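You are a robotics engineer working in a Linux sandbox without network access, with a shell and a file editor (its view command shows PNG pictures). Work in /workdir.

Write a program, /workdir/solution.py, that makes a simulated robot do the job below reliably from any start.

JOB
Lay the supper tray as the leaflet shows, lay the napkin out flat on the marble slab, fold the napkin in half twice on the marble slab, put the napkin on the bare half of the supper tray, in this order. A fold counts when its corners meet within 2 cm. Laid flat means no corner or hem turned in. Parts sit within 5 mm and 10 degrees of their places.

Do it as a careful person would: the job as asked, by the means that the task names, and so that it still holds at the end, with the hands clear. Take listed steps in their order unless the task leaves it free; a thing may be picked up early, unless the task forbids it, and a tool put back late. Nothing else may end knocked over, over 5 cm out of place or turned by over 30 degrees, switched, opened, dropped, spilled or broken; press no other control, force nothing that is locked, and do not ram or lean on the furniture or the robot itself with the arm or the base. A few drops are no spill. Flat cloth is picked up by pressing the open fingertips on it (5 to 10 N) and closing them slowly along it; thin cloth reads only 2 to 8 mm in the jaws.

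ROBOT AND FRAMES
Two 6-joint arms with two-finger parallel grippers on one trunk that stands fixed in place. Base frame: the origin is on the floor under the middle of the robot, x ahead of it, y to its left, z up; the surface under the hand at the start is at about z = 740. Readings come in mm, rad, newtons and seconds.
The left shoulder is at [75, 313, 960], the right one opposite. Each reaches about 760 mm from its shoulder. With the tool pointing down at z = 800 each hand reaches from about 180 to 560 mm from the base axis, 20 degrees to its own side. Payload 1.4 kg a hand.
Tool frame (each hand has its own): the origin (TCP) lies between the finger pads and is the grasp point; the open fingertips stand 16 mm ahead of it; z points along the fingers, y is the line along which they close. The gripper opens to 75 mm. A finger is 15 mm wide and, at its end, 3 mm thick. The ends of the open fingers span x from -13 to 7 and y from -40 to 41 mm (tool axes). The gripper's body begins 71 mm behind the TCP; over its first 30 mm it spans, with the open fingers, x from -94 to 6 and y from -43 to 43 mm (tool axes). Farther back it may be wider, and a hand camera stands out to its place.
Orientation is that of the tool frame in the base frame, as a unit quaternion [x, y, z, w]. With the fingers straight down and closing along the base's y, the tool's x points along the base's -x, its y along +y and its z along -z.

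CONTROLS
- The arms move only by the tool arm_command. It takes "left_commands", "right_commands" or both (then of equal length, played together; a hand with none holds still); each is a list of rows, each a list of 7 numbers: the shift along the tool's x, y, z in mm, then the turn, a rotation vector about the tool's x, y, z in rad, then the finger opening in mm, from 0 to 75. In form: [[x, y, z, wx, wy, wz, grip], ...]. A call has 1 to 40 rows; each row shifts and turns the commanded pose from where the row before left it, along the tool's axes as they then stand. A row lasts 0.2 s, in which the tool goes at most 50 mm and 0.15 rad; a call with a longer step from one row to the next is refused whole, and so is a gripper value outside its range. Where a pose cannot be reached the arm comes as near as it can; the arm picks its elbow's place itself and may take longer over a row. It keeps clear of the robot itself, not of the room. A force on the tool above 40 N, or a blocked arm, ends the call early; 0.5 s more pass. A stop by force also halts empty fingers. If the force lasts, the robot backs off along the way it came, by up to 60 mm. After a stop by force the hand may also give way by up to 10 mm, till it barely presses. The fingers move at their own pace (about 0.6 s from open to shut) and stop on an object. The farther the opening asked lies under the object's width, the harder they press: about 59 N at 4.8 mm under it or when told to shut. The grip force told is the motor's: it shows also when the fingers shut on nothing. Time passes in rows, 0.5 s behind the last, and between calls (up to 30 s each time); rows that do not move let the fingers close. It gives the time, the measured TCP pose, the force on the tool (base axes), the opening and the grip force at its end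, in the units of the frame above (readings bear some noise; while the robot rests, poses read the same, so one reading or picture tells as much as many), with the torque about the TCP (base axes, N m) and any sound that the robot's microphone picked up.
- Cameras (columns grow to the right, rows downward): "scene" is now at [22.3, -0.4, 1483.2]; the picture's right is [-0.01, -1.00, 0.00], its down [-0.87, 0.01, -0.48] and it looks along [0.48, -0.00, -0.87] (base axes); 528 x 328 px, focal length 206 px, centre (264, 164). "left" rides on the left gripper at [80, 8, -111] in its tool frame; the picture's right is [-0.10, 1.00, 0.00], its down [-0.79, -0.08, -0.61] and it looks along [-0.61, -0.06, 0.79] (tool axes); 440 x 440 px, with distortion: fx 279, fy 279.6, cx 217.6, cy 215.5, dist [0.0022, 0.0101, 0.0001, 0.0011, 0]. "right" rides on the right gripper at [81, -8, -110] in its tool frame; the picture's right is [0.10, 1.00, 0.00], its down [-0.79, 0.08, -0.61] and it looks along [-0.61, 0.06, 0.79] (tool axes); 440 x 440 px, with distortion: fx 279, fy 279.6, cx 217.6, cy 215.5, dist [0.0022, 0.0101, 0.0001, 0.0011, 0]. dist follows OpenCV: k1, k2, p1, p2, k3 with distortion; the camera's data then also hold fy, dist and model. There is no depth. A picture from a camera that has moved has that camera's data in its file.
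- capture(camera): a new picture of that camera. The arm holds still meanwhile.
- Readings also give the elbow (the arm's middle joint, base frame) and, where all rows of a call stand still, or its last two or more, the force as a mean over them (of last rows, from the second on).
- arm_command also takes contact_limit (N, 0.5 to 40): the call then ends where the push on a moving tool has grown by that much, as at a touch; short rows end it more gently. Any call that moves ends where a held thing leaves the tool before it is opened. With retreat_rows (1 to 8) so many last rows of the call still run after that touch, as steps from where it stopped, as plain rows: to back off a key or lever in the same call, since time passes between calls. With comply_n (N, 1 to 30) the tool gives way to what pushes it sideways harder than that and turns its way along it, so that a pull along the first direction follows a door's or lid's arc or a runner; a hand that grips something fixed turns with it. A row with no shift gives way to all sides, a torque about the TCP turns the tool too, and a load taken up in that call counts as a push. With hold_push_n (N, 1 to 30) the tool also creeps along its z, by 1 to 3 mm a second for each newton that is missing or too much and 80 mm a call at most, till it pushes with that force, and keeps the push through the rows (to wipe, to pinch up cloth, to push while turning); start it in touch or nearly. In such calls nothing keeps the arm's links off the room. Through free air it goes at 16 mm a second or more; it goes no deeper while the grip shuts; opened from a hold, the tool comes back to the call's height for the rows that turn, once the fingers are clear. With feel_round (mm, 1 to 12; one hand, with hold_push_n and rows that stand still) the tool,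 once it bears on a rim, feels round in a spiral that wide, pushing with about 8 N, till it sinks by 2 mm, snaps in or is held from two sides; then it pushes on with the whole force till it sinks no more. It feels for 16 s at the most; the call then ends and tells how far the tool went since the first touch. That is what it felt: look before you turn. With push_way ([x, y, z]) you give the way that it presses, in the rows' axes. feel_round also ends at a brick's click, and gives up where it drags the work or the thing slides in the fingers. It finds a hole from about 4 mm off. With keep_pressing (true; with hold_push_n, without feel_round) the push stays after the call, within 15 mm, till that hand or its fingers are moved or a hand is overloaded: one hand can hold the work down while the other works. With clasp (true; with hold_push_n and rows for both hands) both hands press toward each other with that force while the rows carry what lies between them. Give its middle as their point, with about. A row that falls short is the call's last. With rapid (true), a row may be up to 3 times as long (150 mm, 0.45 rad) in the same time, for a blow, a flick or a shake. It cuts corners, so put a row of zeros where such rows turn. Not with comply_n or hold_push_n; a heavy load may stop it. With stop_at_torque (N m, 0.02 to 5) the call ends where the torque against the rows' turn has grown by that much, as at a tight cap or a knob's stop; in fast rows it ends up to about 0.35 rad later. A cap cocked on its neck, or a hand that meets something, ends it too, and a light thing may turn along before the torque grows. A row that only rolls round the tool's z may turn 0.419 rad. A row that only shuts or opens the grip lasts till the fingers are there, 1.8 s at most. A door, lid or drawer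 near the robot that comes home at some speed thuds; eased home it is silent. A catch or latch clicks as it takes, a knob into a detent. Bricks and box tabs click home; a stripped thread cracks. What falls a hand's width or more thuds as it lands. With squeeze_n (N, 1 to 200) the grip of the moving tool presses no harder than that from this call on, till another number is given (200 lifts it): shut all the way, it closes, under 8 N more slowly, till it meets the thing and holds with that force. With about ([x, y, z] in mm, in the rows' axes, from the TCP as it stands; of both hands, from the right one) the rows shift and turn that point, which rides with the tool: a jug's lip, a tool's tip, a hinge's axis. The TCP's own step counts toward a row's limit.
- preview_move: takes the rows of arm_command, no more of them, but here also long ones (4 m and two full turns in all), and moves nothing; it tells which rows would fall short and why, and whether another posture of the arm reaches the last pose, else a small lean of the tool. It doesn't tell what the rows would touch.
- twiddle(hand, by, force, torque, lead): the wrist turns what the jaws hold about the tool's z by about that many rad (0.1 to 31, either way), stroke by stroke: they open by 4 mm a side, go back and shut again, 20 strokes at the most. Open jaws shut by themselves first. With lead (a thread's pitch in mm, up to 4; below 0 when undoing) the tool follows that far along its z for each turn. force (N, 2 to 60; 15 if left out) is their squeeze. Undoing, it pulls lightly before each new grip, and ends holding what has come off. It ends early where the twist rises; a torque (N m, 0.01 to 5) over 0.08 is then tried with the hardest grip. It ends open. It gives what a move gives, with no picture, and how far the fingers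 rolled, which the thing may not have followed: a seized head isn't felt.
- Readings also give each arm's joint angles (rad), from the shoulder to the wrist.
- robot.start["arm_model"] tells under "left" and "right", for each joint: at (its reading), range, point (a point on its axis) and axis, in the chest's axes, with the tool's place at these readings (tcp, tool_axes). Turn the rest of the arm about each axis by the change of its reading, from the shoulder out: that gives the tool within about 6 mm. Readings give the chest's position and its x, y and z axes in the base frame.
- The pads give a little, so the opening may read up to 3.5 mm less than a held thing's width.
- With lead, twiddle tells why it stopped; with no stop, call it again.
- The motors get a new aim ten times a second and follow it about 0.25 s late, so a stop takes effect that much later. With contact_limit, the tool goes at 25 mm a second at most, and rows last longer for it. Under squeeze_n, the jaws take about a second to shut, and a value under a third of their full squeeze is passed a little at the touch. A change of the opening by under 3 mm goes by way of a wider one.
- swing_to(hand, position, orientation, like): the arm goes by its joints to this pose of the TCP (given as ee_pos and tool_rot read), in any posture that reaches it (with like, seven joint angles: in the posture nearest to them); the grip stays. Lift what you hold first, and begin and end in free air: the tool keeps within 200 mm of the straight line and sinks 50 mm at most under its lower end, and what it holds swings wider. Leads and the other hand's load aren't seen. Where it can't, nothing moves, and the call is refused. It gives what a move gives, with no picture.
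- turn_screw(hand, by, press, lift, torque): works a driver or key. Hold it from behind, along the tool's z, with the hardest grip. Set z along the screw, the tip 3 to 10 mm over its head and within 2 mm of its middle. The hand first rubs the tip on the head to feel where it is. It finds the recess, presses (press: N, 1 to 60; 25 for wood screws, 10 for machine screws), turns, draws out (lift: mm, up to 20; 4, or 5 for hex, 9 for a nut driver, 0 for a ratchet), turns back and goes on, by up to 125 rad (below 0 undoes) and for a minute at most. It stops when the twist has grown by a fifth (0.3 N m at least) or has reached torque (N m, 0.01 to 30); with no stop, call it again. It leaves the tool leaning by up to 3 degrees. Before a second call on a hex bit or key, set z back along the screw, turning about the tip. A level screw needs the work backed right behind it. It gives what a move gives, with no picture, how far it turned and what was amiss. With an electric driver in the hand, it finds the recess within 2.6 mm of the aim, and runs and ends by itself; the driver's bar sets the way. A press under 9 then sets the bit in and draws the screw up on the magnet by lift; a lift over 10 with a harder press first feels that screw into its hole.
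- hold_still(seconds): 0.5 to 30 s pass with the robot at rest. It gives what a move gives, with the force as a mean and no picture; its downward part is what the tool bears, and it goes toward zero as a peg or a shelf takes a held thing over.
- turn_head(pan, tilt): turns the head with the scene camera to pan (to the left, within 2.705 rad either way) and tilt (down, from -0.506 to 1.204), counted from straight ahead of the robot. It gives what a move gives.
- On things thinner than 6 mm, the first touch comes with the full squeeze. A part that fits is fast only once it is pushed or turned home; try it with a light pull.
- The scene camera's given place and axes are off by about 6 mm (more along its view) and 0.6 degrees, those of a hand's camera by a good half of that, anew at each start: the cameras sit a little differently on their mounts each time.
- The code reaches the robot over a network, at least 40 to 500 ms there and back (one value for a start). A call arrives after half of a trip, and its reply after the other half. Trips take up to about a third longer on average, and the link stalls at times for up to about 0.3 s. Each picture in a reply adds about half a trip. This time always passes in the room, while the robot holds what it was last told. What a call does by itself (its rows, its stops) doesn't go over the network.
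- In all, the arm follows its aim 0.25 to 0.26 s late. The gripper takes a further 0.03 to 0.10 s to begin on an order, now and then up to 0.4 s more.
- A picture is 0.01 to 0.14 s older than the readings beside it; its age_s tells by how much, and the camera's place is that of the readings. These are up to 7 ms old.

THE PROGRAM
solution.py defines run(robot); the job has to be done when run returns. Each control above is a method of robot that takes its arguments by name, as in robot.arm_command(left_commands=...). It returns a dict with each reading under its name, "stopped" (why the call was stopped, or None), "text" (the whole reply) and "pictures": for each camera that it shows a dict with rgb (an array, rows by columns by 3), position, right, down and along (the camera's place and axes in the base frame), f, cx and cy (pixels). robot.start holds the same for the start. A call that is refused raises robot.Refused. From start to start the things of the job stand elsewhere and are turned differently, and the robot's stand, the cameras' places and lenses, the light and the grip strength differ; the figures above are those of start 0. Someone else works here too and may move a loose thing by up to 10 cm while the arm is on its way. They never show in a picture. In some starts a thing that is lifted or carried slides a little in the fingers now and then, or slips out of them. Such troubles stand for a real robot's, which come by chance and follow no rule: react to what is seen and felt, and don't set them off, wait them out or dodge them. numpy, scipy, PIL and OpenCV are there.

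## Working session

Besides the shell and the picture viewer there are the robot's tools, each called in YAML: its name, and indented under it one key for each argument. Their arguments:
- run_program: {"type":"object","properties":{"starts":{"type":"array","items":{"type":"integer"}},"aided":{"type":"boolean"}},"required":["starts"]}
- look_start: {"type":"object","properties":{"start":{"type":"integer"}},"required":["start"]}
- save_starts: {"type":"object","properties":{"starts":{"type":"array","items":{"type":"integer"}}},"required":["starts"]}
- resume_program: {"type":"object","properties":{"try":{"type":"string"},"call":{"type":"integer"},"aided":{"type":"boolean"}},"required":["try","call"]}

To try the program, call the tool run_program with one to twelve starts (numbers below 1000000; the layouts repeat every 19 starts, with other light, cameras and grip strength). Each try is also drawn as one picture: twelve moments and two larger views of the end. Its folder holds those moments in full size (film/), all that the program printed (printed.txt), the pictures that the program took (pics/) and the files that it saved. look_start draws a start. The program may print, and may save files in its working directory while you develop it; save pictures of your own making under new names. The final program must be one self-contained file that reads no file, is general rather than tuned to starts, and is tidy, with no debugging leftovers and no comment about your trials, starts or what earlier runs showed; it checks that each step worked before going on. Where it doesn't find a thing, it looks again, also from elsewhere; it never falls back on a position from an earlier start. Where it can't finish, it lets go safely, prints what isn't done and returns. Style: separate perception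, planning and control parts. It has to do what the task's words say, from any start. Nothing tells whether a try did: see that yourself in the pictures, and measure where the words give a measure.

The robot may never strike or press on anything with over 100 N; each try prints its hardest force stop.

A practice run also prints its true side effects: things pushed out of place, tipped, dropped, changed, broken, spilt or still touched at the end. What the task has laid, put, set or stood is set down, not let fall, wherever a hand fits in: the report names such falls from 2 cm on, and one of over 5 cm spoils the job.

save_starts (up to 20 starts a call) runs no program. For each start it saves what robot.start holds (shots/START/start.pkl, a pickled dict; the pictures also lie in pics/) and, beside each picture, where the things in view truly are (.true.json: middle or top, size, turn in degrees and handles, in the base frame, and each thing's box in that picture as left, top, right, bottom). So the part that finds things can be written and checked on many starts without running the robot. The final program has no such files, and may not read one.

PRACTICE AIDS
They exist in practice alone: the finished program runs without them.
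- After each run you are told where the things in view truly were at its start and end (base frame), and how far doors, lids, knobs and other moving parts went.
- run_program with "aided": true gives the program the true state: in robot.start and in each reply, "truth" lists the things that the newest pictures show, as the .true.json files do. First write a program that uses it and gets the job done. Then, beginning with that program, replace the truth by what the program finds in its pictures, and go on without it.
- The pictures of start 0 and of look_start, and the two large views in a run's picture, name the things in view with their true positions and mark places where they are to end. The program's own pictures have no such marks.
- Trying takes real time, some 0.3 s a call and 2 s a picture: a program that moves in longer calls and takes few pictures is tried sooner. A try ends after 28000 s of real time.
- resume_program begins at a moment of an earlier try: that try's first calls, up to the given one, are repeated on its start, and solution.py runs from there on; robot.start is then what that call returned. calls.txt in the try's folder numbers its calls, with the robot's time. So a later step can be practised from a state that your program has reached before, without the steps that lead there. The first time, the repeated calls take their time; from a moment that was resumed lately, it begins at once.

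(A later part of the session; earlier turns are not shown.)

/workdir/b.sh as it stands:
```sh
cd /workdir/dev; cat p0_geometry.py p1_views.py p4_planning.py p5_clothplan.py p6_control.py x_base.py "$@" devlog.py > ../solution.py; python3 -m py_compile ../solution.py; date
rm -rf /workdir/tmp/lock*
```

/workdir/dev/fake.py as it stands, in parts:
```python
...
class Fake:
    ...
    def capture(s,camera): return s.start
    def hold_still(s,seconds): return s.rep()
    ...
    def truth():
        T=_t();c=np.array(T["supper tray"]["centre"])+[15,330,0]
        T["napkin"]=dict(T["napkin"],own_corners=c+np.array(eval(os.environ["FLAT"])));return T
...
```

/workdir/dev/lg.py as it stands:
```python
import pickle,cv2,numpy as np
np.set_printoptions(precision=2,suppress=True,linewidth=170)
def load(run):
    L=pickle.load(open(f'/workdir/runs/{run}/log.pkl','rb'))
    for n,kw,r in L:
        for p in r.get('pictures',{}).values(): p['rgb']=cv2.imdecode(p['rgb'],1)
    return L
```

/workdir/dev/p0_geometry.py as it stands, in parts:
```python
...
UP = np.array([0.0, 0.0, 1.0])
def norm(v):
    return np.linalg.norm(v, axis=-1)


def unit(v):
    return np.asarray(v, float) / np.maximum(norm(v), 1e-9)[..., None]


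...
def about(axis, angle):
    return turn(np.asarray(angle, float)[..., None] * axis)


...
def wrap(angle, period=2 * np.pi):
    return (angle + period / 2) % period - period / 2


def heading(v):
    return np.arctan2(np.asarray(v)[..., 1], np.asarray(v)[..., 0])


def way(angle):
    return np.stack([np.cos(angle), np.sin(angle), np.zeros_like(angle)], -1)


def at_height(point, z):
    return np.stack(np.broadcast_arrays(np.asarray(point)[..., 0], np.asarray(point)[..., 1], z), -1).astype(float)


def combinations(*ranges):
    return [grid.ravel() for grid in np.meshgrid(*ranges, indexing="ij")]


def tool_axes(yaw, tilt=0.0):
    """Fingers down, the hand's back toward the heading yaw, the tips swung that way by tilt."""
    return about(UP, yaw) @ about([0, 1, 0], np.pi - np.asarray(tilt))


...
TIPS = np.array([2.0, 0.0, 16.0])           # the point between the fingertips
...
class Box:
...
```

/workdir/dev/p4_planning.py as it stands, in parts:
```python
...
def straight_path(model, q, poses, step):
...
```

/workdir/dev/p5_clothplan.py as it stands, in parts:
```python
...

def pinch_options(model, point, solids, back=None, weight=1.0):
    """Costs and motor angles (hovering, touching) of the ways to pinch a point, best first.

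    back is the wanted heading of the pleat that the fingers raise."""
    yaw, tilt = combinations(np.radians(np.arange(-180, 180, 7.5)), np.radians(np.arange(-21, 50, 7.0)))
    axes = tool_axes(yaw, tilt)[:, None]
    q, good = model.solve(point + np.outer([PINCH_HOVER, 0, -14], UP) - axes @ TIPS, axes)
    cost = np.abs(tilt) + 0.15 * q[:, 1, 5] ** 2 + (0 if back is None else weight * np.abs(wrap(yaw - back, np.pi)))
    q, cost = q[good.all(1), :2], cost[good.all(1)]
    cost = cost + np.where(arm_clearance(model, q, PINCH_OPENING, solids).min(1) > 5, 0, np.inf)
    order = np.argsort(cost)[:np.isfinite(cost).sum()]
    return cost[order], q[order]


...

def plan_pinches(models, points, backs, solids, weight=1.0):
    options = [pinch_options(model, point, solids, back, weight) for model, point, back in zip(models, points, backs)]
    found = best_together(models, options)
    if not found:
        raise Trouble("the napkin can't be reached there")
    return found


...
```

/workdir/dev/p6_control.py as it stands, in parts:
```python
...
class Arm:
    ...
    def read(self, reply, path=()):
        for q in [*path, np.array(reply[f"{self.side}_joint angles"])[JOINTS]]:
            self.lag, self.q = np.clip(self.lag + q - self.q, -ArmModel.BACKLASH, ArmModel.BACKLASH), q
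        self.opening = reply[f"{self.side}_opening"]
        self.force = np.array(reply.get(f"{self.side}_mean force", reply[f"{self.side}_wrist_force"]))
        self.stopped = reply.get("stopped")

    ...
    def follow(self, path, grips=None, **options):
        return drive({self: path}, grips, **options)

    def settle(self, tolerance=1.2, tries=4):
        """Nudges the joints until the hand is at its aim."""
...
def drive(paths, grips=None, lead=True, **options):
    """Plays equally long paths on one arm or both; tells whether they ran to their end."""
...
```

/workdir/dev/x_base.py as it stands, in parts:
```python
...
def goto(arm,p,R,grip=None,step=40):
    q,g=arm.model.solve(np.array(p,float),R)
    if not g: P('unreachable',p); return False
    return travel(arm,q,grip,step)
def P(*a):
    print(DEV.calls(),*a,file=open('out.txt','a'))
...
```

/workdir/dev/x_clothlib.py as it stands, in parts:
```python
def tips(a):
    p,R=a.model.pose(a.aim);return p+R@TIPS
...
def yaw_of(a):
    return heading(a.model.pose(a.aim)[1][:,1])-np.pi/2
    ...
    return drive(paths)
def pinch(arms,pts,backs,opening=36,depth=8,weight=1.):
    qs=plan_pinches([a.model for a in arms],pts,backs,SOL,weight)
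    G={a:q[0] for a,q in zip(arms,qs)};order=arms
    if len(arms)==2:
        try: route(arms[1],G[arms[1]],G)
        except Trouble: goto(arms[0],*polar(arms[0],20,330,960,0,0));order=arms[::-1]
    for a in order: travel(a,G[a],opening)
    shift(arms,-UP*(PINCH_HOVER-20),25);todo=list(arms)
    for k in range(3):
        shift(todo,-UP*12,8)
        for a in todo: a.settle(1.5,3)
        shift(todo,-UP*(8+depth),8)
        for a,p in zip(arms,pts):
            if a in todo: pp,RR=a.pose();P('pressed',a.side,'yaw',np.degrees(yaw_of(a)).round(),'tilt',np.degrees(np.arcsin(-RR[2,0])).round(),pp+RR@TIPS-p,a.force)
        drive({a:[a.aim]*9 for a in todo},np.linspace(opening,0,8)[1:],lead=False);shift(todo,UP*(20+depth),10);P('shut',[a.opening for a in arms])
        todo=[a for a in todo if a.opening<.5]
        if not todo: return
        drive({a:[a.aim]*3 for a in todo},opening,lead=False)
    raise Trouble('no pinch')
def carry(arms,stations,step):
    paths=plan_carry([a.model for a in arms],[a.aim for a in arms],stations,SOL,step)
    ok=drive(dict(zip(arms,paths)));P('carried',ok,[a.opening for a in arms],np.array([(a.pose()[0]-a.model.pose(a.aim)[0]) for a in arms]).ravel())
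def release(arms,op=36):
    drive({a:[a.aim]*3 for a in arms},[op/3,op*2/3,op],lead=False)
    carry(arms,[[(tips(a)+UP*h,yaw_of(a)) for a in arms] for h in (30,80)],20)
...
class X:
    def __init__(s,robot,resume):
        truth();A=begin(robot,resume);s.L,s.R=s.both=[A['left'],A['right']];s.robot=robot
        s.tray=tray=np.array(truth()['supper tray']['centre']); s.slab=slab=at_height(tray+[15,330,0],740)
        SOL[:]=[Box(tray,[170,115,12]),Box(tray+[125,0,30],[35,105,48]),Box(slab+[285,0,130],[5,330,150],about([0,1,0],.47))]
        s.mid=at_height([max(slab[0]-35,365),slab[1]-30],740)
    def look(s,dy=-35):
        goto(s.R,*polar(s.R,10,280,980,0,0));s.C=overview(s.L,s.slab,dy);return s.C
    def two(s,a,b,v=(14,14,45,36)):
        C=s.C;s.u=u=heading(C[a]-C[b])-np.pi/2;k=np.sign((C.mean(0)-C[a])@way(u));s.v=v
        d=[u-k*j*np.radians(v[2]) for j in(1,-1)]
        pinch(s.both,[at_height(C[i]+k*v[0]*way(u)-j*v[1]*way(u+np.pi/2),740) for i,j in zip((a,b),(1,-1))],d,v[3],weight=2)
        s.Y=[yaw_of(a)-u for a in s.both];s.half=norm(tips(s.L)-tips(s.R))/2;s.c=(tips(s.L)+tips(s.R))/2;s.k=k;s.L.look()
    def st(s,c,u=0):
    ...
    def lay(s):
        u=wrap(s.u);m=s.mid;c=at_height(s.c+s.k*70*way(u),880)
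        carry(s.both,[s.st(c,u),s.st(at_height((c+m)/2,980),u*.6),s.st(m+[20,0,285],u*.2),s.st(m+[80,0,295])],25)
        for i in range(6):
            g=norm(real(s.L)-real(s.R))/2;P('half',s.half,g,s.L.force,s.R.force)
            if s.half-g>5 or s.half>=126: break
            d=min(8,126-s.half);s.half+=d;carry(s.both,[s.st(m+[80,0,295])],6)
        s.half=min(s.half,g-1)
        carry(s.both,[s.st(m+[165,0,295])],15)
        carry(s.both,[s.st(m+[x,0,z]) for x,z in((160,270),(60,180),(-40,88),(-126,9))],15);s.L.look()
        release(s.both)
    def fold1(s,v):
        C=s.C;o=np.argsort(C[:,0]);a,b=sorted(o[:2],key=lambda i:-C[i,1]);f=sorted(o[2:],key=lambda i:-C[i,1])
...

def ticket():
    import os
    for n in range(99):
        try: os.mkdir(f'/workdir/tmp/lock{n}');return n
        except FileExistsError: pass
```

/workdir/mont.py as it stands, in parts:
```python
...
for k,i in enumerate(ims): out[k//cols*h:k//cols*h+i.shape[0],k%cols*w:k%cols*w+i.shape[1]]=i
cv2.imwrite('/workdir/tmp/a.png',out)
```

```bash
cd /workdir && cat > dev/x_pin.py <<'E'

def run(robot):
    x=X(robot,'012_start10');L=x.L
    def cor(a): return np.array(truth()['napkin']['own_corners'][a])
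    def line(p,R,g=None,step=10): L.follow(straight_path(L.model,L.aim,[(p-R@TIPS,R)],step),g)
    for a,b in ((0,3),(3,0)):
        C=np.array(truth()['napkin']['own_corners']);c=at_height(C[a],740)
        e=unit(at_height(C[b]-C[a],0));w=np.cross(UP,e);w*=np.sign((C.mean(0)-C[a])@w)
        def log(t): d=cor(a)-c;P(t,np.array([d@w,d@e,d[2]]),L.opening,L.force[2],cor(2),truth()['napkin']['lies_open'])
        R=tool_axes(wrap(heading(e)+np.pi/2,np.pi)-np.pi/2);p=c+12*e+4*w
        goto(L,p+UP*80,R,32);line(p+UP*25,R);L.look();log('before')
        if a==3: break
        line(p+UP*12,R);L.settle();line(p-UP*14,R);log('down')
        drive({L:[L.aim]*10},np.linspace(32,0,9)[1:],lead=False);line(p+UP*20,R);log('held');L.look()
        line(p+UP*4,R);drive({L:[L.aim]*2},40,lead=False);line(p+UP*35,R);log('released');L.look()
        robot.hold_still(seconds=8);log('waited')
        R2=tool_axes(0.,0.3);goto(L,p+UP*80,R2,32);line(p+UP*35,R2);L.look();line(p+UP*80,R2)
        goto(L,p+UP*80,R,0);p=at_height(cor(a),740)+12*e+16*w
        line(p+UP*12,R);line(p-UP*5,R);log('on');drive({L:[L.aim]*9},np.linspace(0,60,9)[1:],lead=False);log('spread');L.look()
        line(p+UP*35,R);log('up');L.look();line(p+UP*80,R)
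    x.look()
E
sh b.sh x_clothlib.py x_pin.py
cat > dev/pv.py <<'E'
# pv.py RUN cols size first last : hand pictures of a run -> tmp/a.png
import sys;sys.path.insert(0,'/workdir/dev')
from lg import *
run,cols,size=sys.argv[1],int(sys.argv[2]),int(sys.argv[3])
c=[l for l in load(run) if not l[0].startswith('note')]
sel=[]
for a in sys.argv[4:]:
    lo,hi=(a.split('-')*2)[:2];sel+=range(int(lo),min(int(hi)+1,len(c)))
out=[]
for i in sel or range(1,len(c)):
    if c[i][0]=='capture':
        p=cv2.resize(list(c[i][2]['pictures'].values())[0]['rgb'][:370,35:405],(size,size),interpolation=cv2.INTER_AREA);cv2.putText(p,str(i),(3,14),0,.5,(0,255,0));out.append(p)
while len(out)%cols: out.append(out[0]*0)
cv2.imwrite('/workdir/tmp/a.png',np.vstack([np.hstack(out[i:i+cols]) for i in range(0,len(out),cols)])[...,::-1])
E
```

```text
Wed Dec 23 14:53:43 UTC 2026
```

resume_program:
  try: "012_start10"
  call: 113
  aided: true

```text
start 10: the program ran to its end; ended at 281 s after 37 calls; force stops 0; side effects: none; picture: runs/014_start10/film.png
truly, at the start (base frame, mm): pudding cup middle [523.0, 489.0, 767.0], turned -138.0 degrees; cream bottle middle [343.0, 545.0, 790.0], turned 62.0 degrees; cinnamon shaker middle [371.0, 628.0, 769.0], turned -80.0 degrees; pudding spoon middle [264.0, 494.0, 765.0], turned -99.0 degrees; napkin middle [332.0, 213.0, 758.0], its own corners [[353.0, 291.0, 741.0], [363.0, 166.0, 741.0], [297.0, 111.0, 741.0], [220.0, 259.0, 741.0]], 32% lying open; marble slab top [365.0, 230.0, 740.0], turned -90.0 degrees; bare half of the supper tray top [286.0, -100.0, 748.0], turned -90.0 degrees; supper tray middle [350.0, -100.0, 752.0], turned -90.0 degrees; serving board middle [357.0, 475.0, 750.0], turned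 -99.0 degrees
truly, at the end (base frame, mm): pudding cup middle [523.0, 489.0, 767.0], turned -138.0 degrees; cream bottle middle [343.0, 545.0, 790.0], turned 62.0 degrees; cinnamon shaker middle [371.0, 628.0, 769.0], turned -80.0 degrees; napkin middle [367.0, 203.0, 742.0], its own corners [[503.0, 353.0, 749.0], [237.0, 334.0, 751.0], [221.0, 55.0, 741.0], [484.0, 85.0, 741.0]], 93% lying open; marble slab top [365.0, 230.0, 740.0], turned -90.0 degrees; bare half of the supper tray top [286.0, -100.0, 748.0], turned -90.0 degrees; supper tray middle [350.0, -100.0, 752.0], turned -90.0 degrees; daisy pitcher middle [425.0, -498.0, 800.0], turned -90.0 degrees; coaster middle [275.0, -495.0, 743.0], turned -90.0 degrees; serving board middle [357.0, 475.0, 750.0], turned -99.0 degrees; left lid clip middle [385.0, -610.0, 833.0], turned to 70.0 degrees (shut 0.0, open 70.0); supper tray leaflet middle [728.0, 152.0, 873.0], turned -103.0 degrees
truly, parts that move: left lid clip turns from 0 (shut) to 70 (open) degrees: 70 at the start, 70 to 70 on the way, 70 at the end
real time 73 cpu 1
```

```bash
cd /workdir; r=$(ls -t runs | head -1); cat runs/$r/out.txt | cut -c1-150; rm tmp/a.png; python3 dev/pv.py $r 4 330
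```

```text
4 before [0. 0. 5.] 32.0 2.0 [218.  50. 742.] 0.96
10 down [ 0.1 -1.   3. ] 32.0 4.5 [218.  50. 742.] 0.96
12 held [ 6.8  2.6 27. ] 1.6 -1.6 [221.  55. 741.] 0.93
16 released [-5.1  0.6 13. ] 39.7 -1.2 [221.  55. 741.] 0.94
18 waited [-5.1  0.6 13. ] 39.7 -1.2 [221.  55. 741.] 0.94
25 on [-5.1  0.6 13. ] 0.0 1.5 [221.  55. 741.] 0.94
26 spread [ 8.1 -1.3 14. ] 60.2 2.81 [221.  55. 741.] 0.93
28 up [ 1.5 -5.9  9. ] 60.2 -1.8 [221.  55. 741.] 0.93
33 before [0. 0. 1.] 32.3 -0.1 [221.  55. 741.] 0.93
37 nap [ 138.  123.    9. -128.  104.   11. -144. -175.    1.  119. -145.    1.] {'corners': [[237.0, 344.0, 741.0], [221.0, 55.0, 741.0], [480.0, 66.
```

View /workdir/tmp/a.png

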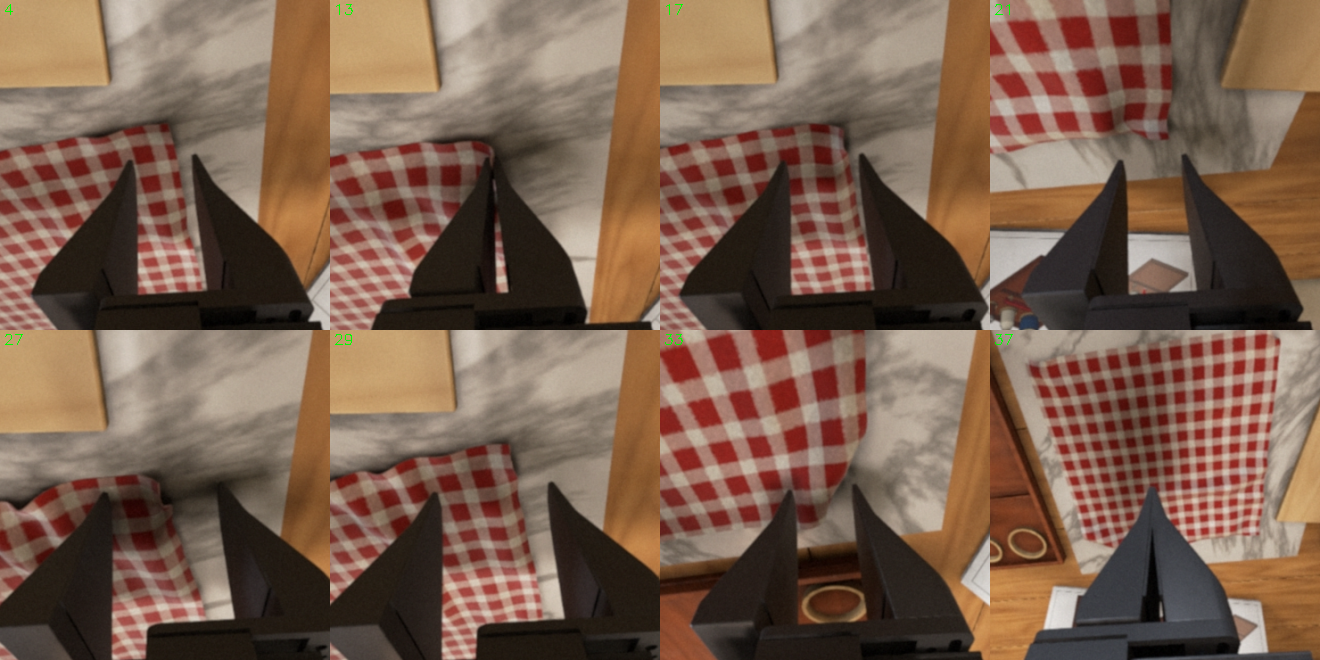

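```bash
cd /workdir
cat > dev/x_lib2.py <<'E'

def cors(): return at_height(np.array(truth()['napkin']['own_corners']),740)
def plog(t): P(t,np.array(truth()['napkin']['own_corners']).ravel().astype(int),truth()['napkin']['lies_open'],truth()['napkin']['top_z'])
def hem(arms,pts,ws,inner=20,op=32,depth=14):
    pinch(arms,[p+(inner-op/2)*w for p,w in zip(pts,ws)],[heading(w)+np.pi/2 for w in ws],op,depth,3)
def moves(arms,ds,step=12):
    t=[at_height(tips(a),740) for a in arms];y=[yaw_of(a) for a in arms]
    carry(arms,[[(p+d,yy) for p,yy in zip(t,y)] for d in ds],step)
def untuck(x,a,b,dist=50):
    C=cors();c=C[(a+1)%4]+C[a-1]-C[a-2];e=unit(C[b]-c);w=np.cross(UP,e);w*=np.sign((C.mean(0)-c)@w)
    hem([x.L],[c+dist*e],[w]);moves([x.L],[8*w+50*UP]);x.L.look();plog('up')
    moves([x.L],[-16*w+25*UP,-12*w+5*UP]);release([x.L]);plog('untucked')
def fold1(x):
    C=cors();o=np.argsort(C[:,0]);n=sorted(o[:2],key=lambda i:-C[i,1]);f=sorted(o[2:],key=lambda i:-C[i,1])
    e=unit(C[n[0]]-C[n[1]]);w=np.cross(e,UP)
    hem(x.both,[C[n[0]]-12*e,C[n[1]]+12*e],[w,w]);plog('held');Y=[yaw_of(a) for a in x.both];t0=np.array([at_height(tips(a),740) for a in x.both]);half=norm(t0[0]-t0[1])/2-2
    def goal():
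        C=cors();e=unit(C[f[0]]-C[f[1]]);w=np.cross(e,UP);return np.array([C[f].mean(0)+k*half*e-16*w for k in(1,-1)])
    def go(seq):
        g=goal();carry(x.both,[list(zip(t0+(g-t0)*t+UP*z,Y)) for t,z in seq],12);plog('fold')
    go(((.15,45),(.35,80)));go(((.6,90),(.85,55)));x.L.look();x.R.look();go(((.95,30),));go(((1,9),));x.L.look();x.R.look()
    release(x.both);plog('fold1')
def fold2(x,off):
    C=cors();L=x.L;o=np.argsort(C[:,1]);a,b=o[2:],o[:2]
    w=unit(C[b].mean(0)-C[a].mean(0));e=np.cross(w,UP)
    hem([L],[C[a].mean(0)+off*e],[w],26,40);y=yaw_of(L);t0=at_height(tips(L),740);plog('held');L.look()
    def go(seq):
        g=cors()[b].mean(0)+off*e-18*w;carry([L],[[(t0+(g-t0)*t+UP*z,y)] for t,z in seq],12);plog('fold');L.look()
    go(((.15,50),(.35,85)));go(((.6,100),(.85,65)));go(((.95,38),));go(((1,14),))
    release([L]);plog('fold2')
def transfer(x,off):
    C=cors();L=x.L;w=np.array([0,1.,0]);p=C.mean(0)+[-off,0,0]
    hem([L],[p],[w],30,50);plog('held');L.look();y=yaw_of(L);t0=at_height(tips(L),740)
    g=at_height(x.tray+[-64+70-off,-70+20,0],748)
    carry([L],[[(q,y)] for q in (t0+[0,0,70],t0+[-20,-30,160],g+[0,120,150])],15);plog('hang');L.look();x.robot.capture(camera='scene')
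    SOL.pop(0);carry([L],[[(q,y)] for q in (g+[0,115,125],g+[0,50,65],g+[0,0,12])],12);plog('laid')
    release([L]);plog('end')
E
cat > dev/x_pin.py <<'E'

def run(robot):
    x=X(robot,'012_start10');L=x.L
    untuck(x,3,0);C=cors();w=np.array([-1.,0,0]);hem([L],[(C[0]+C[3])/2],[w]);moves([L],[[45,10,15],[45,10,5]]);release([L])
    x.look();fold1(x);x.look();fold2(x,45);x.look();transfer(x,50);x.look(-330)
E
sh b.sh x_clothlib.py x_lib2.py x_pin.py
```

```text
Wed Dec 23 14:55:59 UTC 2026
```

resume_program:
  try: "012_start10"
  call: 113
  aided: true

```text
start 10: the program ran to its end; ended at 310 s after 47 calls; force stops 0; side effects: supper napkin is still touched; picture: runs/015_start10/film.png
truly, at the start (base frame, mm): pudding cup middle [523.0, 489.0, 767.0], turned -138.0 degrees; cream bottle middle [343.0, 545.0, 790.0], turned 62.0 degrees; cinnamon shaker middle [371.0, 628.0, 769.0], turned -80.0 degrees; pudding spoon middle [264.0, 494.0, 765.0], turned -99.0 degrees; napkin middle [332.0, 213.0, 758.0], its own corners [[353.0, 291.0, 741.0], [363.0, 166.0, 741.0], [297.0, 111.0, 741.0], [220.0, 259.0, 741.0]], 32% lying open; marble slab top [365.0, 230.0, 740.0], turned -90.0 degrees; bare half of the supper tray top [286.0, -100.0, 748.0], turned -90.0 degrees; supper tray middle [350.0, -100.0, 752.0], turned -90.0 degrees; serving board middle [357.0, 475.0, 750.0], turned -99.0 degrees
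truly, at the end (base frame, mm): pudding cup middle [523.0, 489.0, 767.0], turned -138.0 degrees; cream bottle middle [343.0, 545.0, 790.0], turned 62.0 degrees; cinnamon shaker middle [371.0, 628.0, 769.0], turned -80.0 degrees; pudding spoon middle [264.0, 494.0, 765.0], turned -99.0 degrees; napkin middle [518.0, 211.0, 750.0], its own corners [[608.0, 338.0, 744.0], [568.0, 332.0, 789.0], [531.0, 73.0, 772.0], [559.0, 78.0, 741.0]], 46% lying open; marble slab top [365.0, 230.0, 740.0], turned -90.0 degrees; bare half of the supper tray top [286.0, -100.0, 748.0], turned -90.0 degrees; supper tray leaflet middle [728.0, 152.0, 873.0], turned -103.0 degrees; supper tray middle [350.0, -100.0, 752.0], turned -90.0 degrees; serving board middle [357.0, 475.0, 750.0], turned -99.0 degrees
truly, parts that move: left lid clip turns from 0 (shut) to 70 (open) degrees: 70 at the start, 70 to 70 on the way, 70 at the end
CRASH Trouble("the napkin can't be carried that way")
real time 132 cpu 1
```

```bash
cd /workdir; r=$(ls -t runs | head -1); grep -v "carried True" runs/$r/out.txt | cut -c1-110; rm tmp/a.png; python3 dev/pv.py $r 6 290
```

```text
8 pressed left yaw -90.0 tilt 0.0 [ 1.4  0.4 -0.9] [-5.5  1.2  4.5]
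10 shut [1.9]
12 up [511 344 745 232 320 751 232  41 741 503  88 776] 0.92 797.0
15 untucked [519 339 746 241 313 751 242  34 741 518  72 741] 0.96 757.0
22 pressed left yaw -90.0 tilt 0.0 [ 1.3 -0.1 -2.6] [-3.5  0.6  4.9]
24 shut [1.6]
31 nap [ 215.  104.    4.  -62.   79.   11.  -56. -197.    1.  200. -142.    0.] {'corners': [[303.0, 319.0, 7
40 pressed left yaw 83.0 tilt -16.0 [ 1.5 -7.4 -1.1] [-2.6  0.6 10.6]
40 pressed right yaw -270.0 tilt -0.0 [-0.7  0.1 -2.9] [-1.8 -1.7  5.4]
42 shut [1.9, 1.3]
42 held [571 334 743 310 301 773 310  31 746 556  76 740] 0.89 773.0
43 fold [579 334 744 397 311 837 392  45 824 556  76 741] 0.64 840.0
44 fold [595 334 744 525 326 813 500  62 779 557  76 741] 0.48 814.0
47 fold [608 338 744 568 332 789 531  73 772 559  78 741] 0.46 793.0
Traceback (most recent call last):
  File "solution.py", line 944, in run
    try: _run(w)
         ~~~~^^^
  File "solution.py", line 918, in run
    x.look();fold1(x);x.look();fold2(x,45);x.look();transfer(x,50);x.look(-330)
             ~~~~~^^^
  File "solution.py", line 897, in fold1
    go(((.15,45),(.35,80)));go(((.6,90),(.85,55)));x.L.look();x.R.look();go(((.95,30),));go(((1,9),));x.L.look
                                                                                         ~~^^^^^^^^^^
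  File "solution.py", line 896, in go
    g=goal();carry(x.both,[list(zip(t0+(g-t0)*t+UP*z,Y)) for t,z in seq],12);plog('fold')
             ~~~~~^^^^^^^^^^^^^^^^^^^^^^^^^^^^^^^^^^^^^^^^^^^^^^^^^^^^^^^^^^
  File "solution.py", line 821, in carry
    paths=plan_carry([a.model for a in arms],[a.aim for a in arms],stations,SOL,step)
  File "solution.py", line 628, in plan_carry
    raise Trouble("the napkin can't be carried that way")
<run_path>.Trouble: the napkin can't be carried that way
```

View /workdir/tmp/a.png

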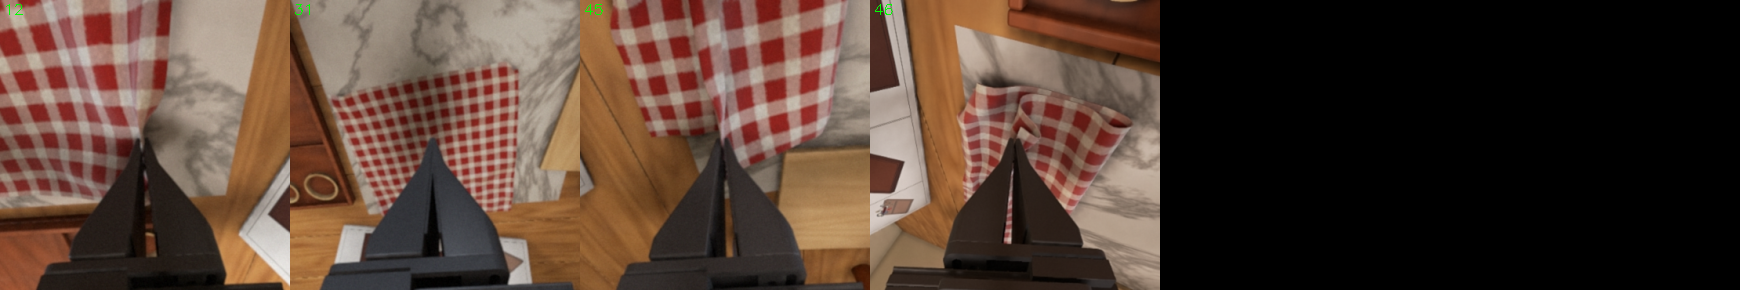

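```bash
cd /workdir && python3 - <<'E'
s=open('dev/x_lib2.py').read()
s=s.replace("""moves([x.L],[8*w+50*UP]);x.L.look();plog('up')
    moves([x.L],[-16*w+25*UP,-12*w+5*UP]);release""","""moves([x.L],[-25*w-15*e+32*UP]);plog('up')
    moves([x.L],[-22*w-12*e+22*UP,0*w+10*e+10*UP,5*w+15*e+3*UP],6);x.L.look();plog('in');moves([x.L],[-22*w-4*e+3*UP],6);release""")
s=s.replace("go(((.15,45),(.35,80)));go(((.6,90),(.85,55)));x.L.look();x.R.look();go(((.95,30),));go(((1,9),));","go(((.12,35),(.3,85),(.5,130)));go(((.65,112),(.8,78),(.9,45)));x.L.look();x.R.look();go(((.96,22),(1,9)));")
s=s.replace("go(((.15,50),(.35,85)));go(((.6,100),(.85,65)));go(((.95,38),));go(((1,14),))","go(((.12,35),(.3,85),(.5,130)));go(((.65,114),(.8,82),(.9,50)));go(((.96,28),(1,14)))")
open('dev/x_lib2.py','w').write(s)
s=open('dev/x_clothlib.py').read()
s=s.replace("Box(slab+[285,0,130]","Box(slab+[310,0,130]")
open('dev/x_clothlib.py','w').write(s)
E
cat > dev/x_pin.py <<'E'

def run(robot):
    x=X(robot,'012_start10');L=x.L
    untuck(x,3,0,40);C=cors();w=np.array([-1.,0,0]);hem([L],[C[0]-[0,12,0]],[w]);moves([L],[[35,35,12],[35,35,5]]);release([L])
    x.look();fold1(x);x.look();fold2(x,45);x.look();transfer(x,50);x.look(-330)
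E
sh b.sh x_clothlib.py x_lib2.py x_pin.py
```

```text
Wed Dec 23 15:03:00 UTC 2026
```

resume_program:
  try: "012_start10"
  call: 113
  aided: true

```text
start 10: the program ran to its end; ended at 391 s after 94 calls; force stops 0; side effects: supper napkin is still touched; picture: runs/016_start10/film.png
truly, at the start (base frame, mm): pudding cup middle [523.0, 489.0, 767.0], turned -138.0 degrees; cream bottle middle [343.0, 545.0, 790.0], turned 62.0 degrees; cinnamon shaker middle [371.0, 628.0, 769.0], turned -80.0 degrees; pudding spoon middle [264.0, 494.0, 765.0], turned -99.0 degrees; napkin middle [332.0, 213.0, 758.0], its own corners [[353.0, 291.0, 741.0], [363.0, 166.0, 741.0], [297.0, 111.0, 741.0], [220.0, 259.0, 741.0]], 32% lying open; marble slab top [365.0, 230.0, 740.0], turned -90.0 degrees; bare half of the supper tray top [286.0, -100.0, 748.0], turned -90.0 degrees; supper tray middle [350.0, -100.0, 752.0], turned -90.0 degrees; serving board middle [357.0, 475.0, 750.0], turned -99.0 degrees
truly, at the end (base frame, mm): pudding cup middle [523.0, 489.0, 767.0], turned -138.0 degrees; cream bottle middle [343.0, 545.0, 790.0], turned 62.0 degrees; cinnamon shaker middle [371.0, 628.0, 769.0], turned -80.0 degrees; pudding spoon middle [264.0, 494.0, 765.0], turned -99.0 degrees; napkin middle [339.0, -25.0, 757.0], its own corners [[410.0, -37.0, 776.0], [325.0, -160.0, 769.0], [425.0, 43.0, 756.0], [350.0, 134.0, 753.0]], 42% lying open; marble slab top [365.0, 230.0, 740.0], turned -90.0 degrees; bare half of the supper tray top [286.0, -100.0, 748.0], turned -90.0 degrees; supper tray middle [350.0, -100.0, 752.0], turned -90.0 degrees; daisy pitcher middle [425.0, -498.0, 800.0], turned -90.0 degrees; coaster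 middle [275.0, -495.0, 743.0], turned -90.0 degrees; left lid clip middle [385.0, -610.0, 833.0], turned to 70.0 degrees (shut 0.0, open 70.0)
truly, parts that move: left lid clip turns from 0 (shut) to 70 (open) degrees: 70 at the start, 70 to 70 on the way, 70 at the end
real time 342 cpu 3
```

```bash
cd /workdir; r=$(ls -t runs | head -1); grep -v "carried True" runs/$r/out.txt | cut -c1-90; rm tmp/a.png; python3 dev/pv.py $r 6 290
```

```text
8 pressed left yaw -90.0 tilt 0.0 [ 1.7 -0.1 -1.2] [-1.6  0.2  5.1]
10 shut [1.9]
11 up [523 339 746 246 308 751 250  29 741 525  63 764] 0.94 775.0
13 in [551 321 746 275 287 751 281  16 745 518  69 751] 0.88 765.0
16 untucked [558 320 746 284 281 751 294  16 745 540  55 740] 0.92 771.0
23 pressed left yaw -270.0 tilt 0.0 [ 1.7 -0.1 -2. ] [-1.3  0.   3.4]
25 shut [1.6]
32 nap [ 229.  121.    2.  -32.   94.   11.  -43. -186.    1.  208. -145.    0.] {'corners
41 pressed left yaw -270.0 tilt -0.0 [-2.  -1.1 -3.4] [-4.3  0.8 13.8]
41 pressed right yaw -270.0 tilt 7.0 [ 1.1  1.  -2.5] [-3.4 -2.4  6.1]
43 shut [1.9, 1.9]
43 held [590 338 743 337 315 776 330  44 752 570  74 741] 0.87 776.0
44 fold [601 339 742 454 328 889 438  60 861 570  74 741] 0.52 889.0
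45 fold [601 339 742 560 338 805 533  73 790 570  74 741] 0.44 806.0
48 fold [614 330 743 574 338 759 558  73 756 571  72 741] 0.45 771.0
52 fold1 [610 333 743 582 338 764 538  67 744 572  68 742] 0.46 764.0
55 nap [ 245.  103.    3.  217.  108.   24.  173. -163.    4.  207. -162.    2.] {'corners
62 pressed left yaw -7.0 tilt 7.0 [ 1.   1.  -1.4] [-3.5 -0.4  5.2]
64 shut [1.9]
64 held [610 347 742 577 344 749 537  81 744 572  76 751] 0.46 762.0
66 fold [611 347 743 562 229 868 537  81 744 572  76 751] 0.37 874.0
68 fold [638 250 741 549 134 804 537  81 745 572  76 751] 0.32 810.0
70 fold [637 234 741 542 109 767 535  81 745 572  75 751] 0.3 776.0
73 fold2 [639 232 741 538 110 769 538  81 746 573  75 750] 0.31 774.0
76 nap [ 274.    2.    1.  173. -120.   29.  173. -149.    6.  208. -155.   10.] {'corners
83 pressed left yaw 0.0 tilt 8.0 [ 2.6 -0.7  0.6] [ 2.4 -2.2  6.1]
85 shut [3.8]
85 held [636 223 741 536 131 762 543  75 746 579  73 742] 0.31 775.0
87 hang [370  62 783 327 -29 901 458  35 741 436 124 752] 0.26 912.0
90 laid [ 409  -38  776  331 -147  770  426   43  757  359  136  750] 0.4 797.0
92 carried False [35.8] [-1.3 -1.2  0.6]
92 end [ 410  -37  776  326 -160  769  425   43  756  350  134  753] 0.42 786.0
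93 unreachable [ 300. -100.  975.]
94 nap [  45. -267.   36.  -40. -390.   29.   60. -187.   16.  -15.  -96.   13.] {'corners
```

View /workdir/tmp/a.png

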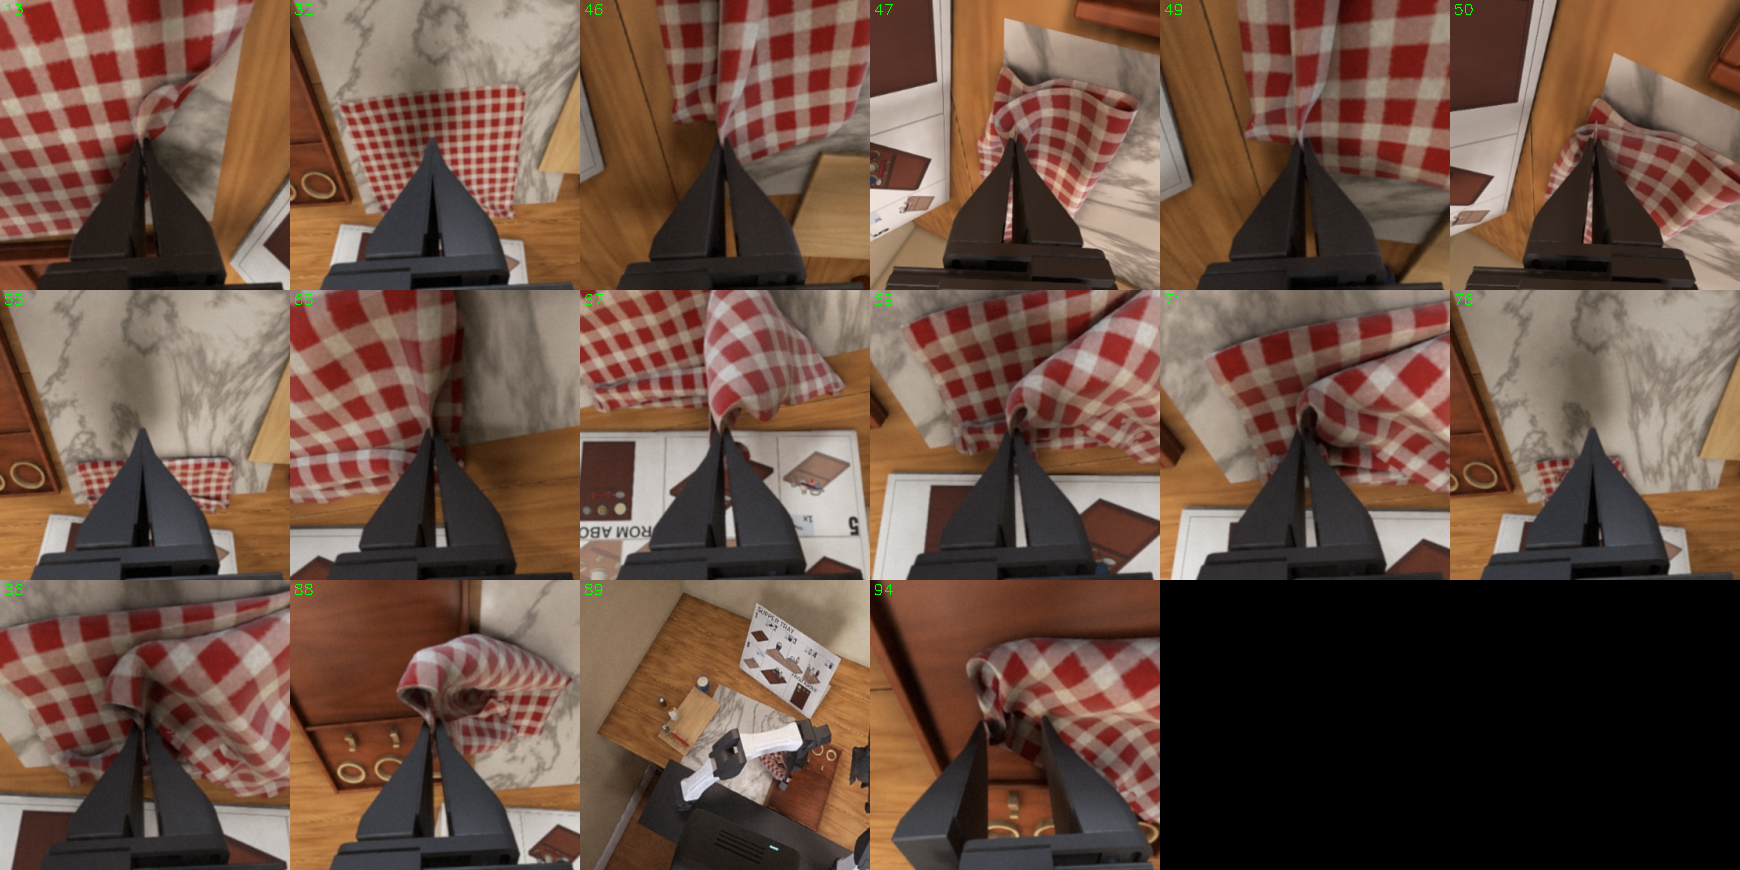

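```bash
cd /workdir
python3 - <<'E'
s=open('dev/p5_clothplan.py').read()
s=s.replace("def pinch_options(model, point, solids, back=None, weight=1.0):","def pinch_options(model, point, solids, back=None, weight=1.0, dip=0.0):")
s=s.replace("axes = tool_axes(yaw, tilt)[:, None]","axes = (about(way(back + wrap(yaw - back, np.pi)), -dip) @ tool_axes(yaw, tilt))[:, None]")
s=s.replace("yaw, tilt = combinations(np.radians(np.arange(-180, 180, 7.5)),","yaw, tilt = combinations(back + np.radians(np.arange(-180, 180, 7.5)),")
s=s.replace("def plan_pinches(models, points, backs, solids, weight=1.0):","def plan_pinches(models, points, backs, solids, weight=1.0, dip=0.0):").replace("solids, back, weight) for","solids, back, weight, dip) for")
open('dev/p5_clothplan.py','w').write(s)
s=open('dev/x_clothlib.py').read()
s=s.replace("depth=8,weight=1.):","depth=8,weight=1.,dip=0):").replace("backs,SOL,weight)","backs,SOL,weight,dip/opening)")
s=s.replace("s.mid=at_height([max(slab[0]-35,365),slab[1]-30],740)","s.mid=at_height([max(slab[0]-45,403),slab[1]-20],740)")
s=s.replace("""        pinch(s.both,[at_height(C[i]+k*v[0]*way(u)-j*v[1]*way(u+np.pi/2),740) for i,j in zip((a,b),(1,-1))],d,v[3],weight=2)""","""        hem(s.both,[at_height(C[i]-j*12*way(u+np.pi/2),740) for i,j in zip((a,b),(1,-1))],[k*way(u+j*v) for j in(-.3,1)])""").replace("def two(s,a,b,v=(14,14,45,36)):","def two(s,a,b,v=0.):").replace("        d=[u-k*j*np.radians(v[2]) for j in(1,-1)]\n","").replace("s.k=k;s.L.look()","s.k=k")
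s=s.replace("[165,0,295]","[180,0,290]").replace("((160,270),(60,180),(-40,88),(-126,9))],15);s.L.look()","((178,266),(115,242),(30,158),(-50,78),(-116,9))],15)")
s=s.replace("        release(s.both)\n    def fold1","        sweep(s.both,[-1,0,0])\n    def fold1")
s=s[:s.index("    def fold1")]+s[s.index("\ndef ticket"):]
open('dev/x_clothlib.py','w').write(s)
s=open('dev/x_lib2.py').read()
s=s.replace("depth=14):","depth=14,dip=1.):").replace("op,depth,3)","op,depth,3,dip)")
s=s.replace("release(x.both);plog('fold1')","sweep(x.both,w);plog('fold1')").replace("-16*w for k","-20*w for k").replace("go(((.96,22),(1,9)));x.L.look();x.R.look()","go(((.96,22),(1,9)))")
s+='''
def sweep(arms,w):
    w=np.array(w,float);drive({a:[a.aim] for a in arms},12,lead=False);z=tips(arms[0])[2]-740
    moves(arms,[14*w+(z+2)*UP,28*w+(z+8)*UP,28*w+50*UP,15*w+85*UP],8)
def fold1b(x):
    C=cors();o=np.argsort(C[:,1]);l,r=C[o[2:]].mean(0),C[o[:2]].mean(0);e=unit(l-r);w=np.cross(e,UP)
    hem(x.both,[l-12*e,r+12*e],[w,w],25,50,20,0);plog('held')
    moves(x.both,[UP*100,UP*155+30*w,UP*150+60*w]);plog('hang');moves(x.both,[UP*128+60*w,UP*100+5*w,UP*9-85*w]);sweep(x.both,-w);plog('fold1')
def fix(x):
    for a in range(4):
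        C=cors();sh=[norm(C[a]-C[b]) for b in(a-1,(a+1)%4)];P('sides',a,sh)
        if max(sh)<268 and C[a,0]>C[:,0].mean():
            b=max((a-1)%4,(a+1)%4,key=lambda b:C[b,0]);untuck(x,a,b,40)
def trial(x,side,v):
    C=cors();L=x.L;o=np.argsort(side*C[:,1]);a,b=o[2:],o[:2]
    w=unit(C[b].mean(0)-C[a].mean(0));e=np.cross(w,UP)*side
    p=C[a].mean(0);p=p+w*((C[a]-p)@w).min()+e*(((C[a]-p)@e).max()+18)
    plog('trial');hem([L],[p],[w],*v);moves([L],[UP*60+30*w]);P('RESULT',v,np.array(truth()['napkin']['own_corners'])[a,2],L.opening);L.look()
    moves([L],[UP*8]);sweep([L],-w)
'''
open('dev/x_lib2.py','w').write(s)
E
cat > dev/x_cloth.py <<'E'

def run(robot):
    n=ticket();x=X(robot,None);L=x.L;x.look();P('variant',n)
    p=x.slab+[0,55,0];pinch([L],[p],[np.radians(-75)],depth=12);y=yaw_of(L)
    carry([L],[[(p+d,y)] for d in np.array([[10,5,30],[100,60,30],[105,62,10]])],15);release([L]);x.look()
    x.two(3,2,.35);x.lay();x.look()
    x.two(1,2);x.lay();x.look();fix(x)
    (fold1b if n%3==2 else fold1)(x);x.look()
    V=[(24,38,16,3),(24,38,26,5),(46,60,22,4),(55,50,24,0)]
    for k,side in enumerate((1,-1)): trial(x,side,V[(n+k*(1+n//4))%4])
E
sh b.sh x_clothlib.py x_lib2.py x_cloth.py; FLAT="[[170,120,0],[160,-160,0],[-105,-160,0],[-105,120,0]]" python3 dev/fake.py 10 13 17 7 8| cut -c1-100 | grep -v pressed
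```

```text
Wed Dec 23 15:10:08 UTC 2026
real time 4 cpu 5

real time 5 cpu 10

real time 4 cpu 14

real time 5 cpu 18

real time 4 cpu 23
```

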